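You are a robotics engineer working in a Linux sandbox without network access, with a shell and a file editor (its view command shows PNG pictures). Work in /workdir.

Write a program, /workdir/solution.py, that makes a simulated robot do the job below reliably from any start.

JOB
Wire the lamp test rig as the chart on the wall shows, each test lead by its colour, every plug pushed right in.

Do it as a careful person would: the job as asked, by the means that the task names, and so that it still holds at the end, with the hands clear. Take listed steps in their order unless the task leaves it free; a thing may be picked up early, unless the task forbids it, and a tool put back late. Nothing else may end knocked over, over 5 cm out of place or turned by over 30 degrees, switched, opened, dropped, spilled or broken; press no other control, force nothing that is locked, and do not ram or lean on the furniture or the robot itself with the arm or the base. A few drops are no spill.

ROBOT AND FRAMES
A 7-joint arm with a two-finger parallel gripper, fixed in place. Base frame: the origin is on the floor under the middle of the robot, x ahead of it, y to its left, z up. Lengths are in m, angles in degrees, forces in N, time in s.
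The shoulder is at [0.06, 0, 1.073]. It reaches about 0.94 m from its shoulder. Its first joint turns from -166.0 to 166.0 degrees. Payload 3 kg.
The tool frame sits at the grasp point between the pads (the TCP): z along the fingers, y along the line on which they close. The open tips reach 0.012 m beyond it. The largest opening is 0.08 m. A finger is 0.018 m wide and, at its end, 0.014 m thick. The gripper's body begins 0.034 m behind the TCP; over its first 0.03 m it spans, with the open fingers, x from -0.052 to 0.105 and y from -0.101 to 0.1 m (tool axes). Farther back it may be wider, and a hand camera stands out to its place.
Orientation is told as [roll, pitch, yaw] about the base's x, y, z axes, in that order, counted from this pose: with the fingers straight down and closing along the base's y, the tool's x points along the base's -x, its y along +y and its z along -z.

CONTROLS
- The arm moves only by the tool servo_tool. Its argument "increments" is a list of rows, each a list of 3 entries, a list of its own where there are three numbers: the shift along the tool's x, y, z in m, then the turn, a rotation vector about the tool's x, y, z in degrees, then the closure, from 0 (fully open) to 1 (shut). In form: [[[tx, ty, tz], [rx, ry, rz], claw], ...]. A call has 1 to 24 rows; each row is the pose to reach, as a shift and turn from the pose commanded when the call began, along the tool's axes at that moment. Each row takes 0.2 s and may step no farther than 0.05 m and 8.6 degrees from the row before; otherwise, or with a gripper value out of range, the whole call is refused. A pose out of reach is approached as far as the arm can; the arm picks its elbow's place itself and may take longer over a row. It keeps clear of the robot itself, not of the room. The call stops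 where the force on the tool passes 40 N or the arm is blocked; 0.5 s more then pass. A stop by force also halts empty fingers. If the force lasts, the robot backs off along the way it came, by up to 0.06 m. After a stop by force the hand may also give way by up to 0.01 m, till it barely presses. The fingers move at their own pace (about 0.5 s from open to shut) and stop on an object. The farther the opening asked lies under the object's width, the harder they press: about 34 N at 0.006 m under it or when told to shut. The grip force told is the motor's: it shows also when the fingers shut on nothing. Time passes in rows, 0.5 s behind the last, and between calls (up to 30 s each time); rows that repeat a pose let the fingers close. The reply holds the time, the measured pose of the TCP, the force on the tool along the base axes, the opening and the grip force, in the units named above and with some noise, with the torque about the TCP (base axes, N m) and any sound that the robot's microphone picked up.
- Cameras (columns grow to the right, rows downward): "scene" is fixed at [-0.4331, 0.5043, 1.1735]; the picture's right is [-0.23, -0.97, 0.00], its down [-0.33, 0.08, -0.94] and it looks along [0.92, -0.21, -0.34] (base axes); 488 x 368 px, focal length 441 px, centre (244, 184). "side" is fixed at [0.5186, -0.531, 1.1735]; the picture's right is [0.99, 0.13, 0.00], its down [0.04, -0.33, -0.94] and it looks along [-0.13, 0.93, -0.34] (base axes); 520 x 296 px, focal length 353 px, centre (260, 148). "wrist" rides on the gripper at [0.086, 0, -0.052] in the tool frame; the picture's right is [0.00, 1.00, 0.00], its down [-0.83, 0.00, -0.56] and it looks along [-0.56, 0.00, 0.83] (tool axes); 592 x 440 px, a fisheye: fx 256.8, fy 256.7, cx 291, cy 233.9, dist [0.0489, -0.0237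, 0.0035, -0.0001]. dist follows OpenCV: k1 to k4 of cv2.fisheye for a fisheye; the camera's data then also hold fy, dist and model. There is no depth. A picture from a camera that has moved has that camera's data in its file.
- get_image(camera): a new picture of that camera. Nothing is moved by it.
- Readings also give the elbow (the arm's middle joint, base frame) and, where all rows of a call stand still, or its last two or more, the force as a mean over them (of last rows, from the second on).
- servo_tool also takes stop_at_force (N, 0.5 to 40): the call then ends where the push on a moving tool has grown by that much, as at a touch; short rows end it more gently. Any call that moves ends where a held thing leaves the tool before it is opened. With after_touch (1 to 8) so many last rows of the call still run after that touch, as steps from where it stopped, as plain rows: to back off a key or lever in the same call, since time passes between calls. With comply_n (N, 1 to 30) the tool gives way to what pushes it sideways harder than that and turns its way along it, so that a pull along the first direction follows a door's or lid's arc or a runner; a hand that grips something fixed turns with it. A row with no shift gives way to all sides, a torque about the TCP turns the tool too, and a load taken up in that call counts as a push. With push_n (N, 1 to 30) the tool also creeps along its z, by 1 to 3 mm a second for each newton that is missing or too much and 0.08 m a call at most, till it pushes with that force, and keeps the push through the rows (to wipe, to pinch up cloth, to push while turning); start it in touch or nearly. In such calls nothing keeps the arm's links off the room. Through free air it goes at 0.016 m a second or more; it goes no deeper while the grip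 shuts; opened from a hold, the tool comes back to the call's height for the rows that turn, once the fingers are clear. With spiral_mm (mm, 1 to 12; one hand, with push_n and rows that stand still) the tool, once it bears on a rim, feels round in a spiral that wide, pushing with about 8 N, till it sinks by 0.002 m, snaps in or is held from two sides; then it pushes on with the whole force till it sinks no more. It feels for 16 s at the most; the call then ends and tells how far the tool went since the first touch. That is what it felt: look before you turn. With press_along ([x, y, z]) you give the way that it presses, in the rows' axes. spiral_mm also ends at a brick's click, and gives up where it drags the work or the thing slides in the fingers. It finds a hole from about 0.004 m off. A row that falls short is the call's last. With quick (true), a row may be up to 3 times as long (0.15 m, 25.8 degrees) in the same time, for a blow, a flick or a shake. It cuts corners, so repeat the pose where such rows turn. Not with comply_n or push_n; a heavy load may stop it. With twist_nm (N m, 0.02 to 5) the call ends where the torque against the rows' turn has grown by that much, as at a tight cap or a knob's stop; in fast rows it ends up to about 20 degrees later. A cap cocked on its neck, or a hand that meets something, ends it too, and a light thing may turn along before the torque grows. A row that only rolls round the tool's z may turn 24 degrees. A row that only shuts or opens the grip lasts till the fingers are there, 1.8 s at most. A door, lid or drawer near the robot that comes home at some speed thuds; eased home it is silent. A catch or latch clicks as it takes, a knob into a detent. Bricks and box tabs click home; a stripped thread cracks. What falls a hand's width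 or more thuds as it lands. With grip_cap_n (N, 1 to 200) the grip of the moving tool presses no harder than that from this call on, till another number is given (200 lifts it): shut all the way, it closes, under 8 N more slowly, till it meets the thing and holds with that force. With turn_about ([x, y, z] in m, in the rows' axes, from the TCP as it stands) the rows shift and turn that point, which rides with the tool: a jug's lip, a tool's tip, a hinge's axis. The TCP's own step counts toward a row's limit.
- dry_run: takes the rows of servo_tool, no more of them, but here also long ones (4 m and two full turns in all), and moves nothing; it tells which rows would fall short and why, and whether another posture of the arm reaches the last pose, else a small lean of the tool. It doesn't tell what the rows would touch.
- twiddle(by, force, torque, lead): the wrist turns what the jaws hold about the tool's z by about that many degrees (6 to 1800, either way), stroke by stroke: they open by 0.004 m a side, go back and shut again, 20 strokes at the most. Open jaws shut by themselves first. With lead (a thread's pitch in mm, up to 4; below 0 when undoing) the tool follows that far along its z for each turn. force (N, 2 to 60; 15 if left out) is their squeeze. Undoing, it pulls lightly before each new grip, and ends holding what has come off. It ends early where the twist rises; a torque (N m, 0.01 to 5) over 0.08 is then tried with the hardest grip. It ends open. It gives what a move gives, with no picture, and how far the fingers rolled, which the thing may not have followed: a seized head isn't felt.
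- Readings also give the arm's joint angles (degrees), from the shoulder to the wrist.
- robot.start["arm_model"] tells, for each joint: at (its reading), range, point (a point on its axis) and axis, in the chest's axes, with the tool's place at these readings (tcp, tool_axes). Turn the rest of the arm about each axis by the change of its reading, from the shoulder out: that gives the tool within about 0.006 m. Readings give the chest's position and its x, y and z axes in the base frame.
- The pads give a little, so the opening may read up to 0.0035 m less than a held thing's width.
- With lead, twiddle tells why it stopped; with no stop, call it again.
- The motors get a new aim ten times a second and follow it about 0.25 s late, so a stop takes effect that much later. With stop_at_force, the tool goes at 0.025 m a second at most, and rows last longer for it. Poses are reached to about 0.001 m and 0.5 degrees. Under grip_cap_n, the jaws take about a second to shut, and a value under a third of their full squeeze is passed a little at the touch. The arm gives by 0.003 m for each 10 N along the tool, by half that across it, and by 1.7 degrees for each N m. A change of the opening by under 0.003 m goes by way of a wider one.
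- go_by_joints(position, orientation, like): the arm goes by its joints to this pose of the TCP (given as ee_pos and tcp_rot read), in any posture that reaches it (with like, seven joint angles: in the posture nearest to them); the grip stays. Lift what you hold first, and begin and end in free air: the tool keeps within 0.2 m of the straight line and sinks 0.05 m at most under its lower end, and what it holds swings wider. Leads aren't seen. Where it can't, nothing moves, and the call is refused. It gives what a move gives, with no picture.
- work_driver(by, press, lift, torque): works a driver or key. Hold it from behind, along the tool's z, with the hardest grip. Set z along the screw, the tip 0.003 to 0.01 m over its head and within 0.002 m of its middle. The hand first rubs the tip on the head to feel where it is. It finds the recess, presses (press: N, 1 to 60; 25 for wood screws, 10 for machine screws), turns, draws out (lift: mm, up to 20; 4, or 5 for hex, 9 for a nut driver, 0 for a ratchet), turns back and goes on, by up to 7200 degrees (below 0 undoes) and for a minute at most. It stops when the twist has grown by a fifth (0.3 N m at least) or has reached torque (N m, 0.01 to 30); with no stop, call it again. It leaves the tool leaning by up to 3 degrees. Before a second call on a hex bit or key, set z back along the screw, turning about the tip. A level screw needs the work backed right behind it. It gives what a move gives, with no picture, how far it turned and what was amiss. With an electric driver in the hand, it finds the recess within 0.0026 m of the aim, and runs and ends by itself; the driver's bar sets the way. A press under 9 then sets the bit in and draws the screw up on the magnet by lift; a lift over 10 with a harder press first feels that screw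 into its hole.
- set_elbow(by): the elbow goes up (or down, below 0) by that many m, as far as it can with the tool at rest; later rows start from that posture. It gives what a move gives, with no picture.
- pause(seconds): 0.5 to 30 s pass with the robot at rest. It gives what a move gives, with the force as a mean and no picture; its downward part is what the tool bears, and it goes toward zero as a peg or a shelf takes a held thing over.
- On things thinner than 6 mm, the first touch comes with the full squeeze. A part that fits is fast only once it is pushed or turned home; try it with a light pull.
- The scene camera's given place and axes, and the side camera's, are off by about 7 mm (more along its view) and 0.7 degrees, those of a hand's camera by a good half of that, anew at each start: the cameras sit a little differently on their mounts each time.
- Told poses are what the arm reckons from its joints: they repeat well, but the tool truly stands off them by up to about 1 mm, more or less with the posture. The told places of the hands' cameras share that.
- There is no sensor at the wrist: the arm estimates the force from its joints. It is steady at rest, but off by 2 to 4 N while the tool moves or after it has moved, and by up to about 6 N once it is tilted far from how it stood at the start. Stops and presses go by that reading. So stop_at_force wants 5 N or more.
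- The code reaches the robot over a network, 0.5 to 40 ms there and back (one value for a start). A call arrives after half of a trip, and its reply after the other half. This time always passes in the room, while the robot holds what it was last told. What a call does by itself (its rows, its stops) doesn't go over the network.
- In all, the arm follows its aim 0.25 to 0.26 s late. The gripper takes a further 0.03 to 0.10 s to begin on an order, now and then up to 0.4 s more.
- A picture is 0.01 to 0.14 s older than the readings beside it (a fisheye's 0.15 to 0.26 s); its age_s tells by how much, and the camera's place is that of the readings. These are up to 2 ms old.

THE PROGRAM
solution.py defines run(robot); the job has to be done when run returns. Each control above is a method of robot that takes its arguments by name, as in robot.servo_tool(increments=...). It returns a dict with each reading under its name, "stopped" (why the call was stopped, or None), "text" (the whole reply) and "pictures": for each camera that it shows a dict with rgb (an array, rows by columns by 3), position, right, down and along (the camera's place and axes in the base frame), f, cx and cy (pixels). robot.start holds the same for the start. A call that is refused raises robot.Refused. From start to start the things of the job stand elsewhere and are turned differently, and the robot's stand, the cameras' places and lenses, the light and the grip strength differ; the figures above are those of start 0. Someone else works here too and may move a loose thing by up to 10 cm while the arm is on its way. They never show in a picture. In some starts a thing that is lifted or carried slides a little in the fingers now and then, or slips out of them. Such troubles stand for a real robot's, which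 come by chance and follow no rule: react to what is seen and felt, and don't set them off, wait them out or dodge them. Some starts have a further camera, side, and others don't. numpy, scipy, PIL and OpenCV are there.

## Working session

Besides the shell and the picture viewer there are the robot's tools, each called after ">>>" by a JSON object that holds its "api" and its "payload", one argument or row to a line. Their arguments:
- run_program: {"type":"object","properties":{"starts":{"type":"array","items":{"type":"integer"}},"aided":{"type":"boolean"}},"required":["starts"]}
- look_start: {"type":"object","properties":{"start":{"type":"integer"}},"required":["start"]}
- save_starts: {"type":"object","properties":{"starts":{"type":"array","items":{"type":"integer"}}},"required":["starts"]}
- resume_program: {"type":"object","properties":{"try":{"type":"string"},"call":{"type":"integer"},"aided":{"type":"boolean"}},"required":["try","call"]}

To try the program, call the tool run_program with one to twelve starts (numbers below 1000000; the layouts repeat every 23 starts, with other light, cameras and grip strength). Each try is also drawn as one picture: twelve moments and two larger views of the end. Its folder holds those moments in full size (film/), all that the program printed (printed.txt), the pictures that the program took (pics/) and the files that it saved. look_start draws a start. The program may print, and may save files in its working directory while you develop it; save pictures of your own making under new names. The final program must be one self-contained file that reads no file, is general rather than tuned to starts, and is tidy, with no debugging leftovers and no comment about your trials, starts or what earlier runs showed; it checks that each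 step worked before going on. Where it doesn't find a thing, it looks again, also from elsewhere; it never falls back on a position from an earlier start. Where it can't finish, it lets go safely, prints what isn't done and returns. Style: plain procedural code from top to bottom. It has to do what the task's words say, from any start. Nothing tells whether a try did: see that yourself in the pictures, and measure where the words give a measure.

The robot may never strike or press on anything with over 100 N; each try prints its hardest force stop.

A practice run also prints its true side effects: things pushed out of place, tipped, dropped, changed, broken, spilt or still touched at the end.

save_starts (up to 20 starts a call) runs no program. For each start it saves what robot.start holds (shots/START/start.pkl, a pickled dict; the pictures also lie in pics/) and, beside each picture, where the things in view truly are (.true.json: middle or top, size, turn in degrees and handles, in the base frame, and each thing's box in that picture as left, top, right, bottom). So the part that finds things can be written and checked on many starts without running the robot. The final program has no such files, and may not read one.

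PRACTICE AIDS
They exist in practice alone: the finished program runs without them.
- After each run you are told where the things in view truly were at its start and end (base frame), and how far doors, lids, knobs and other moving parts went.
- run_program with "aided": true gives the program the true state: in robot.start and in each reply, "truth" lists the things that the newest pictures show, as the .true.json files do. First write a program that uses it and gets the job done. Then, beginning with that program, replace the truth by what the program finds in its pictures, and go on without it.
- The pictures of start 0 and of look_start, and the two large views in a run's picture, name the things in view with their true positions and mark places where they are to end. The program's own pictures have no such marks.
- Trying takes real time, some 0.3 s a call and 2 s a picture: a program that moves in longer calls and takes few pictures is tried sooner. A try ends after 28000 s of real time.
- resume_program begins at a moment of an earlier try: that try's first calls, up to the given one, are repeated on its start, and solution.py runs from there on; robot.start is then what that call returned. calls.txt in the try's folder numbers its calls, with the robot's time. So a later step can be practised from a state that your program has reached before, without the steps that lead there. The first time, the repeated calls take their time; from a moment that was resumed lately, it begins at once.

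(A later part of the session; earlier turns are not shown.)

```bash
cd /workdir && sed -n '1025,$p' solution.py; awk 'length>120' solution.py | wc -l; grep -c DEBUG solution.py; python3 -m pyflakes solution.py 2>&1 | head; wc -l solution.py
```

```text
    outcome = plug_in(job, k, plug.colour, SimpleNamespace(front=front * (1, 0, 1), axis=unit(axis * (1, 0, 1))))
    if outcome is None and holding(job):
        job.mishaps.append(grasp.position)
        put_down(job, closer.position, closer.axes)
    else:
        let_go(job)
        check_socket(job, k, plug.colour, outcome)


# ---------------------------------------------------------------- freeing a plug that can't be gripped

def lead_length(job, colour):
    return max(CABLE_LENGTH, np.ptp(ROW[job.wiring[colour]]) + 0.09)


def room_round(job, bench, plug):
    """The free room on the bench once this plug and the near part of its cable are gone."""
    taken = (bench.any_lead > 0.3).astype(np.uint8)
    moving = np.array([plug.centre + 0.025 * level(plug.heading)] + [point for point, _ in plug.trace])
    cv2.polylines(taken, [map_cell(job, moving).astype(np.int32)], False, 0, int(0.018 / CELL))
    taken[np.max([bench.leads[c] for c in COLOURS if c != plug.colour], axis=0) > 0.7] = 1
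    for k in job.plugged:
        taken[MAP_TOWARDS > -0.11, np.argmin(np.abs(MAP_ALONG - ROW[k]))] = 1
    return free_room(bench, taken)


def choose_free_spot(job, bench, room, plug, grasp, reach):
    """Where to draw a cable, gripped `reach` from its plug, so that the plug trails to a free place; and the cost."""
    spots = bench.cells[::6, ::6].reshape(-1, 3)
    spots = spots[np.linalg.norm(spots - grasp.position, axis=1) < 0.18]
    trail = (plug.centre - spots) * (1, 1, 0)
    pull, trail = np.linalg.norm(trail, axis=1) - reach, unit(trail + 1e-9)
    lying = spots[:, None] + (reach + np.array([-0.025, -0.005, 0.015, 0.03]))[:, None] * trail[:, None]
    way = np.linspace(grasp.position, spots, 12, axis=1)[:, 2:]
    along, towards, _ = to_rig(job, spots).T
    cost = 100.0 * np.maximum(0.03 - map_value(job, room, lying).min(axis=1), 0.0)
    cost += 150.0 * np.maximum(0.016 - map_value(job, room, way).min(axis=1), 0.0)
    cost += 100.0 * np.maximum(0.025 - pull, 0.0) + 3.0 * np.linalg.norm(spots - grasp.position, axis=1)
    cost += (np.maximum(to_rig(job, lying[:, 1])[:, 1] + 0.15, 0.0) / 0.045) ** 2
    cost += 2.0 - trail @ (job.frame[:, 1] + unit(plug.centre - grasp.position))
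    too_far = np.linalg.norm(spots[:, :2], axis=1) > REACH
    cost += 10.0 * (too_far | (towards < -0.255) | (along < -0.1) | (along > 0.7))
    for k, colour in job.plugged.items():
        if colour == plug.colour:
            boot = job.sockets[k] - (BODY_LENGTH + BOOT_LENGTH) * job.frame[:, 1]
            slack = max(lead_length(job, colour) - reach - 0.06, np.linalg.norm(boot - grasp.position))
            cost += 100.0 * np.maximum(np.linalg.norm(boot - spots, axis=1) - slack, 0.0)
    best = np.argmin(cost)
    return grasp_at(job, spots[best], heading_of(trail[best]), 0.0, grasp.tilt, 0.0), cost[best]


def plan_cable_grasp(job, bench, plug):
    """The best grasp on a plug's cable, together with where to draw it."""
    room, options = room_round(job, bench, plug), []
    for n, (point, heading) in list(enumerate(plug.trace))[1::2]:
        grasps = []
        for tilt, skew, turn in product((12.0, 22.0), (0.0, 20.0, -20.0, 40.0, -40.0), (0.0, 180.0)):
            grasp = grasp_at(job, point, heading + turn, 0.006, tilt, skew)
            grasp.turn, grasp.cost = turn, 0.04 * n + (tilt - 12.0) / 25.0 + (skew / 40.0) ** 2 + turn / 180.0
            grasps.append(grasp)
        grasp = cheapest(job, plug, grasps)
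        if grasp:
            reach = 0.5 * BODY_LENGTH + BOOT_LENGTH + 0.005 * n
            grasp.end, grasp.end_cost = choose_free_spot(job, bench, room, plug, grasp, reach)
            options.append(grasp)
    return min(options, key=lambda g: g.cost + g.end_cost, default=None)


def free_plug(job, grasp):
    """Draw a plug by its cable out to a free spot; if something holds it back, lay the cable down where it was."""
    job.mishaps.append(grasp.position)
    aim_opening(job, grasp.opening)
    gripped = travel(job, grasp.position + HOVER_HEIGHT * UP, grasp.axes) and grip(job, grasp)
    if gripped and job.reading["opening"] > 0.0008:
        lifted = grasp.position + 0.016 * UP, grasp.axes
        heading = grasp.heading + np.clip(wrap(grasp.end.heading + grasp.turn - grasp.heading), -70.0, 70.0)
        end = grasp.end.position + 0.016 * UP, hand_axes(heading, grasp.tilt)
        if min(line_clearance(job, lifted, end), clearance(job, *end, CABLE_WIDTH)) < 0.002:
            end = end[0], grasp.axes
        if not all(move(job, *pose, step=0.005, stop_at_force=9.0) for pose in (lifted, end)):
            move(job, *lifted, step=0.005, stop_at_force=SNAG_FORCE)
        descend(job, np.append(tcp(job)[:2], grasp.position[2] + 0.004), tool_axes(job))
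    let_go(job)


def draw_out_hidden_plug(job, bench, colour):
    """Follow a lead from its known plug to where it is lost from sight, and draw that end out to a free spot."""
    known = find_plugs(job, bench, colour)
    for k in job.wiring[colour]:
        if k in job.plugged:
            sight = job.sockets[k] - 0.5 * BODY_LENGTH * job.frame[:, 1] - bench.view.origin
            on_map = bench.view.origin + sight * (job.bench - bench.view.origin[2]) / sight[2]
            known = [SimpleNamespace(colour=colour, centre=on_map, heading=job.heading)]
    if known:
        trace = trace_cable(job, bench, known[0], int(lead_length(job, colour) / 0.005) + 10)
        point, heading = trace[max(len(trace) - 4, 0)]
        end = SimpleNamespace(colour=colour, centre=point, heading=heading + 180.0)
        note_surroundings(job, bench, end, [])
        grasp = plan_cable_grasp(job, bench, end)
        if grasp:
            free_plug(job, grasp)


# ---------------------------------------------------------------- the order of work

def cable_curve(ends, length):
    """Roughly how a cable lies between two plugs, each given by its centre and heading."""
    starts = [centre[:2] - (0.5 * BODY_LENGTH + BOOT_LENGTH) * level(heading)[:2] for centre, heading in ends]
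    t = np.linspace(0.0, 1.0, 50)[:, None]
    for bulge in np.arange(0.02, 0.3, 0.005):
        handles = [start - bulge * level(heading)[:2] for start, (_, heading) in zip(starts, ends)]
        curve = ((1 - t) ** 3 * starts[0] + t ** 3 * starts[1]
                 + 3 * t * (1 - t) * ((1 - t) * handles[0] + t * handles[1]))
        if np.linalg.norm(np.diff(curve, axis=0), axis=1).sum() > length:
            break
    return curve


def tangles_ahead(job, plugs):
    """For each socket: if it is wired next, how many plugs will be under cables when their turn comes, at best."""
    in_socket = job.sockets - 0.5 * BODY_LENGTH * job.frame[:, 1]

    @cache
    def cover(k, colour, loose):
        sockets = job.wiring[colour]
        ends = [(plugs[s].centre, plugs[s].heading) if s in loose else (in_socket[s], job.heading) for s in sockets]
        curve = cable_curve(ends, lead_length(job, colour))
        if k in sockets:
            curve = curve[30:] if k == sockets[0] else curve[:20]
        body = plugs[k].centre + np.outer((-0.02, 0.0, 0.02), level(plugs[k].heading))
        along, towards, _ = to_rig(job, plugs[k].centre)
        cramped = towards > -0.08 and any(s not in loose and abs(ROW[s] - along) < 0.1 for s in sockets)
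        dragging = len(loose) * (colour in plugs[k].beneath)
        apart = np.linalg.norm(curve[:, None] - body[:, :2], axis=2).min()
        return 0.4 * dragging + max(0.5 * cramped, np.exp(-(apart / 0.025) ** 2))

    @cache
    def tangles(k, loose):
        now = sum(cover(k, colour, loose & frozenset(job.wiring[colour])) for colour in COLOURS)
        return now + min((tangles(after, loose - {k}) for after in loose - {k}), default=0.0)

    return {k: tangles(k, frozenset(plugs)) for k in plugs}


# ---------------------------------------------------------------- the job

def open_sockets(job, colour):
    return [k for k in job.wiring[colour] if k not in job.plugged]


def loose_plugs(job, bench):
    """The plugs on the bench, each with the socket it is to go into."""
    pairs = []
    for colour in COLOURS:
        sockets = open_sockets(job, colour)
        plugs = find_plugs(job, bench, colour) if sockets else []
        plugs = [p for p in plugs if p.fit > 0.42 + 0.08 * mishaps_near(job, p.centre, 0.025)]
        plugs = sorted(plugs[:len(sockets)], key=lambda p: to_rig(job, p.centre)[0])
        if len(plugs) == 1:
            sockets.sort(key=lambda k: np.linalg.norm(job.sockets[k] - plugs[0].centre))
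        pairs += zip(plugs, sockets)
    for plug, _ in pairs:
        note_surroundings(job, bench, plug, [p for p, _ in pairs])
    return pairs


def choose_plug(job, pairs):
    """The plug to take next, and its socket: one that is easy to grip and whose cable won't bury the others."""
    tangles = tangles_ahead(job, {k: plug for plug, k in pairs})

    def trouble(pair):
        plug, k = pair
        grasp = plan_plug_grasp(job, plug, k)
        along, towards, _ = to_rig(job, plug.centre)
        return (2.0 * tangles[k] + 0.5 * min(grasp.cost if grasp else np.inf, 3.0) + abs(along - ROW[k]) - 2.0 * towards
                + 1.5 * mishaps_near(job, plug.centre, 0.025))

    return min(pairs, key=trouble)


def next_step(job, overview):
    """Wire the handiest plug or, if it can't be gripped where it lies, free it; False if there is none to go for."""
    pairs = loose_plugs(job, overview)
    if not pairs:
        return False
    plug, k = choose_plug(job, pairs)
    bench = bench_map(job, look_down(job, *to_rig(job, plug.centre - 0.02 * level(plug.heading))[:2]))
    direct = by_cable = None
    if find_again(job, bench, plug, 0.5, 0.045, 180.0):
        note_surroundings(job, bench, plug, plug.others)
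        direct = plan_plug_grasp(job, plug, k)
        by_cable = plan_cable_grasp(job, overview, plug) if direct is None or direct.cost > 1.5 else None
    if by_cable and (direct is None or by_cable.cost + 1.5 < direct.cost):
        free_plug(job, by_cable)
    elif direct:
        wire_plug(job, plug, k, direct)
    else:
        job.mishaps.append(plug.centre)
    return bool(direct or by_cable)


def check_all(job):
    for k, colour in sorted((k, c) for c in COLOURS for k in job.wiring[c]):
        check_socket(job, k, colour, "home" if k in job.plugged else None)


def wire_up(job):
    """Go on until every plug has been seen to be right in, or nothing helps any more."""
    fruitless = 0
    for _ in range(MOST_STEPS):
        go_high(job, fruitless)
        overview = bench_map(job, look(job))
        fruitless = 0 if next_step(job, overview) else fruitless + 1
        if len(job.plugged) == 2 * len(COLOURS) or fruitless == len(OVERVIEWS):
            check_all(job)
        if len(job.plugged) == 2 * len(COLOURS):
            return
        if fruitless > len(OVERVIEWS):
            unfinished = [colour for colour in COLOURS if open_sockets(job, colour)]
            draw_out_hidden_plug(job, overview, unfinished[len(job.mishaps) % len(unfinished)])
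            fruitless = 0


def run(robot):
    job = SimpleNamespace(robot=robot, reading=robot.start, claw=0.0, plugged={}, mishaps=[], droop={})
    if not any(find_rig(job) and calibrate(job) for _ in range(2)):
        print("Nothing is wired: the rig and its chart could not be made out.")
        return
    measure_bench(job)
    try:
        wire_up(job)
    except robot.Refused as refusal:
        print("The robot refused a move:", refusal)
        let_go(job)
    go_high(job)
    for colour in COLOURS:
        for k in open_sockets(job, colour):
            print(f"Not done: the {colour} lead is not right in {SOCKETS[k][0]}.")
0
0
python3.13: No module named pyflakes
1262 solution.py
```

```bash
cd /workdir && cp solution.py dev/final_v3.py && ls runs | sed 's/.*start//' | sort -n | uniq | tr '\n' ' '; echo; python3 -c "
s=[3301,12967,58214,97540,187773,244906,371289,456130,533417,664852,781603,913378]
print([x%23 for x in s])"
```

```text
0 1 2 3 4 5 6 7 8 16 17 18 21 22 24 25 26 27 28 29 30 31 32 33 34 35 36 37 38 39 40 41 42 43 44 45 46 47 49 50 64 69 70 71 72 73 74 75 76 77 78 79 80 103 104 105 106 107 108 109 110 111 112 113 114 5521 18803 23007 46008 69009 77431 92010 140662 230000 268119 333350 345001 409877 460002 521204 575003 618946 690004 702315 805005 850060 920006 999001 
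[12, 18, 1, 20, 1, 2, 0, 17, 1, 14, 17, 2]
```

```bash
cd /workdir && python3 -c "
import random
random.seed(11)
lay=list(range(23)); random.shuffle(lay)
s=[23*random.randrange(200,43000)+l for l in lay]
print(s[:12]); print(s[12:]); print(lay)"
```

```text
[943864, 27227, 801040, 99800, 94367, 58336, 291295, 369276, 908412, 49940, 703893, 496411]
[668622, 895376, 299010, 787098, 356781, 969732, 447987, 757939, 11545, 132704, 693947]
[13, 18, 19, 3, 21, 8, 0, 11, 4, 7, 1, 2, 12, 9, 10, 15, 5, 6, 16, 20, 22, 17, 14]
```

>>> {"api": "run_program", "payload": {
  "starts": [943864,27227,801040,99800,94367,58336,291295,369276,908412,49940,703893,496411]
}}

```text
start 943864: the program ran to its end; ended at 635 s after 452 calls; force stops 0; side effects: none; picture: runs/028_start943864/film.png
truly, at the start (base frame, m): red test lead middle [0.262, 0.461, 0.744]; red test plug middle [0.285, 0.587, 0.746], turned -35.0 degrees; red test plug middle [0.36, 0.521, 0.746], turned -28.0 degrees; black test lead middle [0.332, 0.354, 0.743]; black test plug middle [0.396, 0.482, 0.747], turned -60.0 degrees; black test plug middle [0.48, 0.349, 0.746], turned -59.0 degrees; yellow test lead middle [0.471, 0.189, 0.742]; yellow test plug middle [0.554, 0.28, 0.746], turned -66.0 degrees; yellow test plug middle [0.594, 0.188, 0.746], turned -66.0 degrees; blue test lead middle [0.633, 0.031, 0.742]; blue test plug middle [0.655, 0.151, 0.746], turned -35.0 degrees; blue test plug middle [0.737, 0.094, 0.746], turned -35.0 degrees
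truly, at the end (base frame, m): red test lead middle [0.348, 0.463, 0.762]; red test plug middle [0.366, 0.592, 0.788], turned -45.0 degrees; red test plug middle [0.481, 0.477, 0.788], turned -45.0 degrees; black test lead middle [0.443, 0.375, 0.767]; black test plug middle [0.408, 0.549, 0.788], turned -45.0 degrees; black test plug middle [0.619, 0.339, 0.788], turned -45.0 degrees; yellow test lead middle [0.529, 0.279, 0.763]; yellow test plug middle [0.554, 0.403, 0.788], turned -45.0 degrees; yellow test plug middle [0.655, 0.302, 0.788], turned -45.0 degrees; blue test lead middle [0.65, 0.154, 0.764]; blue test plug middle [0.692, 0.265, 0.788], turned -45.0 degrees; blue test plug middle [0.763, 0.194, 0.788], turned -44.0 degrees

start 27227: the program ran to its end; ended at 577 s after 423 calls; force stops 0; side effects: none; picture: runs/028_start27227/film.png
truly, at the start (base frame, m): red test lead middle [0.343, 0.468, 0.743]; red test plug middle [0.315, 0.59, 0.746], turned -9.0 degrees; red test plug middle [0.408, 0.567, 0.746], turned -9.0 degrees; black test lead middle [0.423, 0.368, 0.743]; black test plug middle [0.485, 0.503, 0.746], turned -60.0 degrees; black test plug middle [0.571, 0.358, 0.746], turned -59.0 degrees; yellow test lead middle [0.61, 0.227, 0.742]; yellow test plug middle [0.636, 0.339, 0.746], turned -31.0 degrees; yellow test plug middle [0.722, 0.288, 0.746], turned -31.0 degrees; blue test lead middle [0.638, 0.048, 0.735]; blue test plug middle [0.618, 0.168, 0.746], turned -15.0 degrees; blue test plug middle [0.713, 0.142, 0.746], turned -15.0 degrees
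truly, at the end (base frame, m): red test lead middle [0.42, 0.532, 0.763]; red test plug middle [0.436, 0.662, 0.788], turned -45.0 degrees; red test plug middle [0.552, 0.547, 0.788], turned -45.0 degrees; black test lead middle [0.514, 0.446, 0.764]; black test plug middle [0.479, 0.62, 0.788], turned -45.0 degrees; black test plug middle [0.689, 0.409, 0.788], turned -45.0 degrees; yellow test lead middle [0.597, 0.352, 0.764]; yellow test plug middle [0.625, 0.474, 0.788], turned -45.0 degrees; yellow test plug middle [0.726, 0.373, 0.788], turned -45.0 degrees; blue test lead middle [0.724, 0.222, 0.765]; blue test plug middle [0.763, 0.336, 0.788], turned -46.0 degrees; blue test plug middle [0.834, 0.265, 0.788], turned -45.0 degrees

start 801040: the program ran to its end; ended at 596 s after 437 calls; force stops 0; side effects: none; picture: runs/028_start801040/film.png
truly, at the start (base frame, m): red test lead middle [0.281, 0.437, 0.742]; red test plug middle [0.351, 0.538, 0.746], turned -59.0 degrees; red test plug middle [0.403, 0.452, 0.746], turned -59.0 degrees; black test lead middle [0.442, 0.205, 0.743]; black test plug middle [0.471, 0.345, 0.746], turned -42.0 degrees; black test plug middle [0.598, 0.231, 0.746], turned -42.0 degrees; yellow test lead middle [0.434, 0.178, 0.742]; yellow test plug middle [0.524, 0.261, 0.746], turned -71.0 degrees; yellow test plug middle [0.555, 0.167, 0.746], turned -71.0 degrees; blue test lead middle [0.762, -0.045, 0.742]; blue test plug middle [0.75, 0.077, 0.746], turned -18.0 degrees; blue test plug middle [0.845, 0.046, 0.746], turned -18.0 degrees
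truly, at the end (base frame, m): red test lead middle [0.421, 0.39, 0.764]; red test plug middle [0.436, 0.521, 0.788], turned -45.0 degrees; red test plug middle [0.552, 0.406, 0.788], turned -45.0 degrees; black test lead middle [0.51, 0.306, 0.767]; black test plug middle [0.479, 0.479, 0.788], turned -45.0 degrees; black test plug middle [0.689, 0.268, 0.788], turned -45.0 degrees; yellow test lead middle [0.599, 0.209, 0.763]; yellow test plug middle [0.625, 0.332, 0.788], turned -45.0 degrees; yellow test plug middle [0.726, 0.231, 0.788], turned -44.0 degrees; blue test lead middle [0.721, 0.083, 0.764]; blue test plug middle [0.763, 0.194, 0.788], turned -45.0 degrees; blue test plug middle [0.834, 0.124, 0.788], turned -44.0 degrees

start 99800: the program ran to its end; ended at 541 s after 397 calls; force stops 0; side effects: none; picture: runs/028_start99800/film.png
truly, at the start (base frame, m): red test lead middle [0.225, 0.374, 0.743]; red test plug middle [0.317, 0.451, 0.747], turned -71.0 degrees; red test plug middle [0.345, 0.369, 0.747], turned -71.0 degrees; black test lead middle [0.298, 0.385, 0.742]; black test plug middle [0.371, 0.512, 0.746], turned -67.0 degrees; black test plug middle [0.447, 0.359, 0.746], turned -65.0 degrees; yellow test lead middle [0.517, 0.155, 0.742]; yellow test plug middle [0.53, 0.276, 0.746], turned -30.0 degrees; yellow test plug middle [0.616, 0.225, 0.746], turned -30.0 degrees; blue test lead middle [0.611, -0.004, 0.742]; blue test plug middle [0.63, 0.116, 0.746], turned -33.0 degrees; blue test plug middle [0.713, 0.062, 0.746], turned -33.0 degrees
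truly, at the end (base frame, m): red test lead middle [0.351, 0.46, 0.763]; red test plug middle [0.366, 0.592, 0.788], turned -45.0 degrees; red test plug middle [0.481, 0.477, 0.788], turned -45.0 degrees; black test lead middle [0.441, 0.375, 0.768]; black test plug middle [0.408, 0.549, 0.788], turned -45.0 degrees; black test plug middle [0.619, 0.339, 0.788], turned -45.0 degrees; yellow test lead middle [0.531, 0.277, 0.764]; yellow test plug middle [0.554, 0.403, 0.788], turned -45.0 degrees; yellow test plug middle [0.655, 0.302, 0.788], turned -45.0 degrees; blue test lead middle [0.65, 0.154, 0.764]; blue test plug middle [0.692, 0.265, 0.788], turned -45.0 degrees; blue test plug middle [0.763, 0.194, 0.788], turned -44.0 degrees

start 94367: the program ran to its end; ended at 556 s after 417 calls; force stops 0; side effects: none; picture: runs/028_start94367/film.png
truly, at the start (base frame, m): red test lead middle [0.206, 0.649, 0.742]; red test plug middle [0.302, 0.725, 0.746], turned -76.0 degrees; red test plug middle [0.327, 0.629, 0.746], turned -76.0 degrees; black test lead middle [0.356, 0.46, 0.743]; black test plug middle [0.435, 0.586, 0.746], turned -67.0 degrees; black test plug middle [0.502, 0.43, 0.746], turned -67.0 degrees; yellow test lead middle [0.46, 0.403, 0.742]; yellow test plug middle [0.536, 0.498, 0.746], turned -63.0 degrees; yellow test plug middle [0.582, 0.408, 0.746], turned -63.0 degrees; blue test lead middle [0.646, 0.156, 0.742]; blue test plug middle [0.643, 0.278, 0.746], turned -23.0 degrees; blue test plug middle [0.736, 0.24, 0.746], turned -23.0 degrees
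truly, at the end (base frame, m): red test lead middle [0.347, 0.605, 0.764]; red test plug middle [0.366, 0.733, 0.788], turned -45.0 degrees; red test plug middle [0.481, 0.618, 0.788], turned -45.0 degrees; black test lead middle [0.442, 0.518, 0.765]; black test plug middle [0.408, 0.691, 0.788], turned -45.0 degrees; black test plug middle [0.619, 0.48, 0.788], turned -45.0 degrees; yellow test lead middle [0.532, 0.417, 0.764]; yellow test plug middle [0.554, 0.544, 0.788], turned -45.0 degrees; yellow test plug middle [0.655, 0.443, 0.788], turned -45.0 degrees; blue test lead middle [0.65, 0.296, 0.764]; blue test plug middle [0.692, 0.406, 0.788], turned -45.0 degrees; blue test plug middle [0.763, 0.336, 0.788], turned -45.0 degrees

start 58336: the program ran to its end; ended at 565 s after 417 calls; force stops 0; side effects: none; picture: runs/028_start58336/film.png
truly, at the start (base frame, m): red test lead middle [0.281, 0.415, 0.743]; red test plug middle [0.378, 0.49, 0.746], turned -76.0 degrees; red test plug middle [0.401, 0.393, 0.747], turned -78.0 degrees; black test lead middle [0.41, 0.315, 0.742]; black test plug middle [0.443, 0.46, 0.746], turned -48.0 degrees; black test plug middle [0.557, 0.334, 0.746], turned -48.0 degrees; yellow test lead middle [0.481, 0.152, 0.742]; yellow test plug middle [0.551, 0.253, 0.746], turned -59.0 degrees; yellow test plug middle [0.603, 0.167, 0.746], turned -58.0 degrees; blue test lead middle [0.58, 0.125, 0.743]; blue test plug middle [0.676, 0.201, 0.746], turned -76.0 degrees; blue test plug middle [0.701, 0.104, 0.746], turned -76.0 degrees
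truly, at the end (base frame, m): red test lead middle [0.349, 0.462, 0.763]; red test plug middle [0.366, 0.592, 0.788], turned -45.0 degrees; red test plug middle [0.481, 0.477, 0.788], turned -45.0 degrees; black test lead middle [0.444, 0.377, 0.759]; black test plug middle [0.408, 0.549, 0.788], turned -45.0 degrees; black test plug middle [0.619, 0.339, 0.788], turned -44.0 degrees; yellow test lead middle [0.53, 0.279, 0.763]; yellow test plug middle [0.554, 0.403, 0.788], turned -45.0 degrees; yellow test plug middle [0.656, 0.302, 0.788], turned -44.0 degrees; blue test lead middle [0.65, 0.154, 0.764]; blue test plug middle [0.692, 0.265, 0.788], turned -45.0 degrees; blue test plug middle [0.763, 0.194, 0.788], turned -44.0 degrees

start 291295: the program ran to its end; ended at 590 s after 438 calls; force stops 0; side effects: none; picture: runs/028_start291295/film.png
truly, at the start (base frame, m): red test lead middle [0.136, 0.529, 0.742]; red test plug middle [0.234, 0.603, 0.746], turned -77.0 degrees; red test plug middle [0.256, 0.505, 0.746], turned -77.0 degrees; black test lead middle [0.308, 0.335, 0.743]; black test plug middle [0.314, 0.498, 0.746], turned -45.0 degrees; black test plug middle [0.433, 0.377, 0.746], turned -45.0 degrees; yellow test lead middle [0.356, 0.168, 0.742]; yellow test plug middle [0.354, 0.29, 0.747], turned -23.0 degrees; yellow test plug middle [0.446, 0.251, 0.746], turned -23.0 degrees; blue test lead middle [0.457, 0.042, 0.741]; blue test plug middle [0.541, 0.13, 0.746], turned -68.0 degrees; blue test plug middle [0.579, 0.038, 0.746], turned -68.0 degrees
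truly, at the end (base frame, m): red test lead middle [0.28, 0.46, 0.764]; red test plug middle [0.295, 0.592, 0.788], turned -45.0 degrees; red test plug middle [0.41, 0.477, 0.788], turned -45.0 degrees; black test lead middle [0.38, 0.371, 0.762]; black test plug middle [0.337, 0.549, 0.788], turned -45.0 degrees; black test plug middle [0.548, 0.339, 0.788], turned -45.0 degrees; yellow test lead middle [0.461, 0.276, 0.764]; yellow test plug middle [0.484, 0.403, 0.788], turned -46.0 degrees; yellow test plug middle [0.585, 0.302, 0.788], turned -45.0 degrees; blue test lead middle [0.579, 0.154, 0.764]; blue test plug middle [0.622, 0.265, 0.788], turned -45.0 degrees; blue test plug middle [0.692, 0.194, 0.788], turned -45.0 degrees

start 369276: the program ran to its end; ended at 556 s after 402 calls; force stops 0; side effects: none; picture: runs/028_start369276/film.png
truly, at the start (base frame, m): red test lead middle [0.218, 0.503, 0.742]; red test plug middle [0.306, 0.588, 0.746], turned -70.0 degrees; red test plug middle [0.34, 0.494, 0.746], turned -70.0 degrees; black test lead middle [0.386, 0.331, 0.742]; black test plug middle [0.428, 0.474, 0.746], turned -51.0 degrees; black test plug middle [0.535, 0.341, 0.746], turned -51.0 degrees; yellow test lead middle [0.53, 0.218, 0.742]; yellow test plug middle [0.596, 0.321, 0.746], turned -57.0 degrees; yellow test plug middle [0.651, 0.237, 0.746], turned -57.0 degrees; blue test lead middle [0.692, 0.095, 0.742]; blue test plug middle [0.737, 0.209, 0.746], turned -45.0 degrees; blue test plug middle [0.807, 0.138, 0.746], turned -45.0 degrees
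truly, at the end (base frame, m): red test lead middle [0.386, 0.495, 0.764]; red test plug middle [0.401, 0.627, 0.788], turned -45.0 degrees; red test plug middle [0.516, 0.512, 0.788], turned -45.0 degrees; black test lead middle [0.477, 0.411, 0.767]; black test plug middle [0.443, 0.585, 0.788], turned -45.0 degrees; black test plug middle [0.654, 0.374, 0.788], turned -45.0 degrees; yellow test lead middle [0.565, 0.314, 0.763]; yellow test plug middle [0.59, 0.438, 0.788], turned -45.0 degrees; yellow test plug middle [0.691, 0.337, 0.788], turned -44.0 degrees; blue test lead middle [0.687, 0.188, 0.763]; blue test plug middle [0.728, 0.3, 0.788], turned -45.0 degrees; blue test plug middle [0.798, 0.23, 0.788], turned -44.0 degrees

start 908412: the program ran to its end; ended at 518 s after 389 calls; force stops 0; side effects: none; picture: runs/028_start908412/film.png
truly, at the start (base frame, m): red test lead middle [0.186, 0.537, 0.741]; red test plug middle [0.254, 0.638, 0.746], turned -58.0 degrees; red test plug middle [0.307, 0.555, 0.746], turned -58.0 degrees; black test lead middle [0.368, 0.457, 0.742]; black test plug middle [0.377, 0.605, 0.746], turned -38.0 degrees; black test plug middle [0.511, 0.5, 0.746], turned -38.0 degrees; yellow test lead middle [0.464, 0.27, 0.742]; yellow test plug middle [0.485, 0.391, 0.746], turned -34.0 degrees; yellow test plug middle [0.568, 0.335, 0.746], turned -34.0 degrees; blue test lead middle [0.676, 0.193, 0.742]; blue test plug middle [0.702, 0.312, 0.746], turned -37.0 degrees; blue test plug middle [0.782, 0.253, 0.746], turned -37.0 degrees
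truly, at the end (base frame, m): red test lead middle [0.351, 0.601, 0.764]; red test plug middle [0.366, 0.733, 0.788], turned -45.0 degrees; red test plug middle [0.481, 0.618, 0.788], turned -45.0 degrees; black test lead middle [0.444, 0.519, 0.759]; black test plug middle [0.408, 0.691, 0.788], turned -45.0 degrees; black test plug middle [0.619, 0.48, 0.788], turned -45.0 degrees; yellow test lead middle [0.531, 0.418, 0.764]; yellow test plug middle [0.554, 0.544, 0.788], turned -45.0 degrees; yellow test plug middle [0.655, 0.443, 0.788], turned -45.0 degrees; blue test lead middle [0.65, 0.296, 0.764]; blue test plug middle [0.692, 0.407, 0.788], turned -45.0 degrees; blue test plug middle [0.763, 0.336, 0.788], turned -45.0 degrees

start 49940: the program ran to its end; ended at 606 s after 442 calls; force stops 0; side effects: none; picture: runs/028_start49940/film.png
truly, at the start (base frame, m): red test lead middle [0.306, 0.532, 0.742]; red test plug middle [0.353, 0.645, 0.746], turned -46.0 degrees; red test plug middle [0.422, 0.572, 0.746], turned -46.0 degrees; black test lead middle [0.42, 0.41, 0.742]; black test plug middle [0.5, 0.536, 0.746], turned -68.0 degrees; black test plug middle [0.565, 0.379, 0.746], turned -68.0 degrees; yellow test lead middle [0.55, 0.251, 0.742]; yellow test plug middle [0.618, 0.353, 0.746], turned -58.0 degrees; yellow test plug middle [0.671, 0.268, 0.746], turned -58.0 degrees; blue test lead middle [0.679, 0.196, 0.742]; blue test plug middle [0.769, 0.279, 0.746], turned -71.0 degrees; blue test plug middle [0.801, 0.185, 0.746], turned -71.0 degrees
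truly, at the end (base frame, m): red test lead middle [0.421, 0.531, 0.764]; red test plug middle [0.436, 0.663, 0.788], turned -45.0 degrees; red test plug middle [0.551, 0.547, 0.788], turned -45.0 degrees; black test lead middle [0.512, 0.446, 0.767]; black test plug middle [0.479, 0.62, 0.788], turned -45.0 degrees; black test plug middle [0.689, 0.409, 0.788], turned -45.0 degrees; yellow test lead middle [0.598, 0.351, 0.764]; yellow test plug middle [0.625, 0.474, 0.788], turned -45.0 degrees; yellow test plug middle [0.726, 0.373, 0.788], turned -45.0 degrees; blue test lead middle [0.72, 0.225, 0.765]; blue test plug middle [0.763, 0.336, 0.788], turned -45.0 degrees; blue test plug middle [0.834, 0.265, 0.788], turned -45.0 degrees

start 703893: the program ran to its end; ended at 578 s after 430 calls; force stops 0; side effects: none; picture: runs/028_start703893/film.png
truly, at the start (base frame, m): red test lead middle [0.176, 0.368, 0.743]; red test plug middle [0.214, 0.483, 0.747], turned -43.0 degrees; red test plug middle [0.289, 0.419, 0.747], turned -43.0 degrees; black test lead middle [0.24, 0.421, 0.742]; black test plug middle [0.268, 0.567, 0.746], turned -46.0 degrees; black test plug middle [0.387, 0.446, 0.746], turned -46.0 degrees; yellow test lead middle [0.335, 0.283, 0.742]; yellow test plug middle [0.44, 0.345, 0.746], turned -84.0 degrees; yellow test plug middle [0.451, 0.246, 0.746], turned -84.0 degrees; blue test lead middle [0.589, 0.084, 0.742]; blue test plug middle [0.629, 0.2, 0.746], turned -43.0 degrees; blue test plug middle [0.702, 0.131, 0.746], turned -43.0 degrees
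truly, at the end (base frame, m): red test lead middle [0.245, 0.495, 0.763]; red test plug middle [0.259, 0.627, 0.788], turned -45.0 degrees; red test plug middle [0.375, 0.512, 0.788], turned -45.0 degrees; black test lead middle [0.335, 0.41, 0.769]; black test plug middle [0.302, 0.585, 0.788], turned -45.0 degrees; black test plug middle [0.513, 0.374, 0.788], turned -45.0 degrees; yellow test lead middle [0.423, 0.314, 0.763]; yellow test plug middle [0.448, 0.438, 0.788], turned -45.0 degrees; yellow test plug middle [0.549, 0.337, 0.788], turned -45.0 degrees; blue test lead middle [0.544, 0.189, 0.764]; blue test plug middle [0.586, 0.3, 0.788], turned -45.0 degrees; blue test plug middle [0.657, 0.23, 0.788], turned -44.0 degrees

start 496411: the program ran to its end; ended at 598 s after 430 calls; force stops 0; side effects: none; picture: runs/028_start496411/film.png
truly, at the start (base frame, m): red test lead middle [0.261, 0.446, 0.742]; red test plug middle [0.32, 0.553, 0.746], turned -53.0 degrees; red test plug middle [0.38, 0.473, 0.746], turned -53.0 degrees; black test lead middle [0.405, 0.232, 0.742]; black test plug middle [0.414, 0.38, 0.746], turned -38.0 degrees; black test plug middle [0.547, 0.275, 0.746], turned -38.0 degrees; yellow test lead middle [0.573, 0.08, 0.742]; yellow test plug middle [0.554, 0.201, 0.746], turned -15.0 degrees; yellow test plug middle [0.651, 0.175, 0.746], turned -15.0 degrees; blue test lead middle [0.595, -0.058, 0.735]; blue test plug middle [0.604, 0.064, 0.747], turned -28.0 degrees; blue test plug middle [0.69, 0.016, 0.746], turned -29.0 degrees
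truly, at the end (base frame, m): red test lead middle [0.384, 0.426, 0.763]; red test plug middle [0.401, 0.556, 0.788], turned -45.0 degrees; red test plug middle [0.516, 0.441, 0.788], turned -45.0 degrees; black test lead middle [0.483, 0.34, 0.758]; black test plug middle [0.443, 0.514, 0.788], turned -45.0 degrees; black test plug middle [0.654, 0.303, 0.788], turned -45.0 degrees; yellow test lead middle [0.565, 0.243, 0.763]; yellow test plug middle [0.59, 0.368, 0.788], turned -45.0 degrees; yellow test plug middle [0.691, 0.266, 0.788], turned -44.0 degrees; blue test lead middle [0.688, 0.116, 0.764]; blue test plug middle [0.728, 0.23, 0.788], turned -45.0 degrees; blue test plug middle [0.798, 0.159, 0.788], turned -45.0 degrees
```

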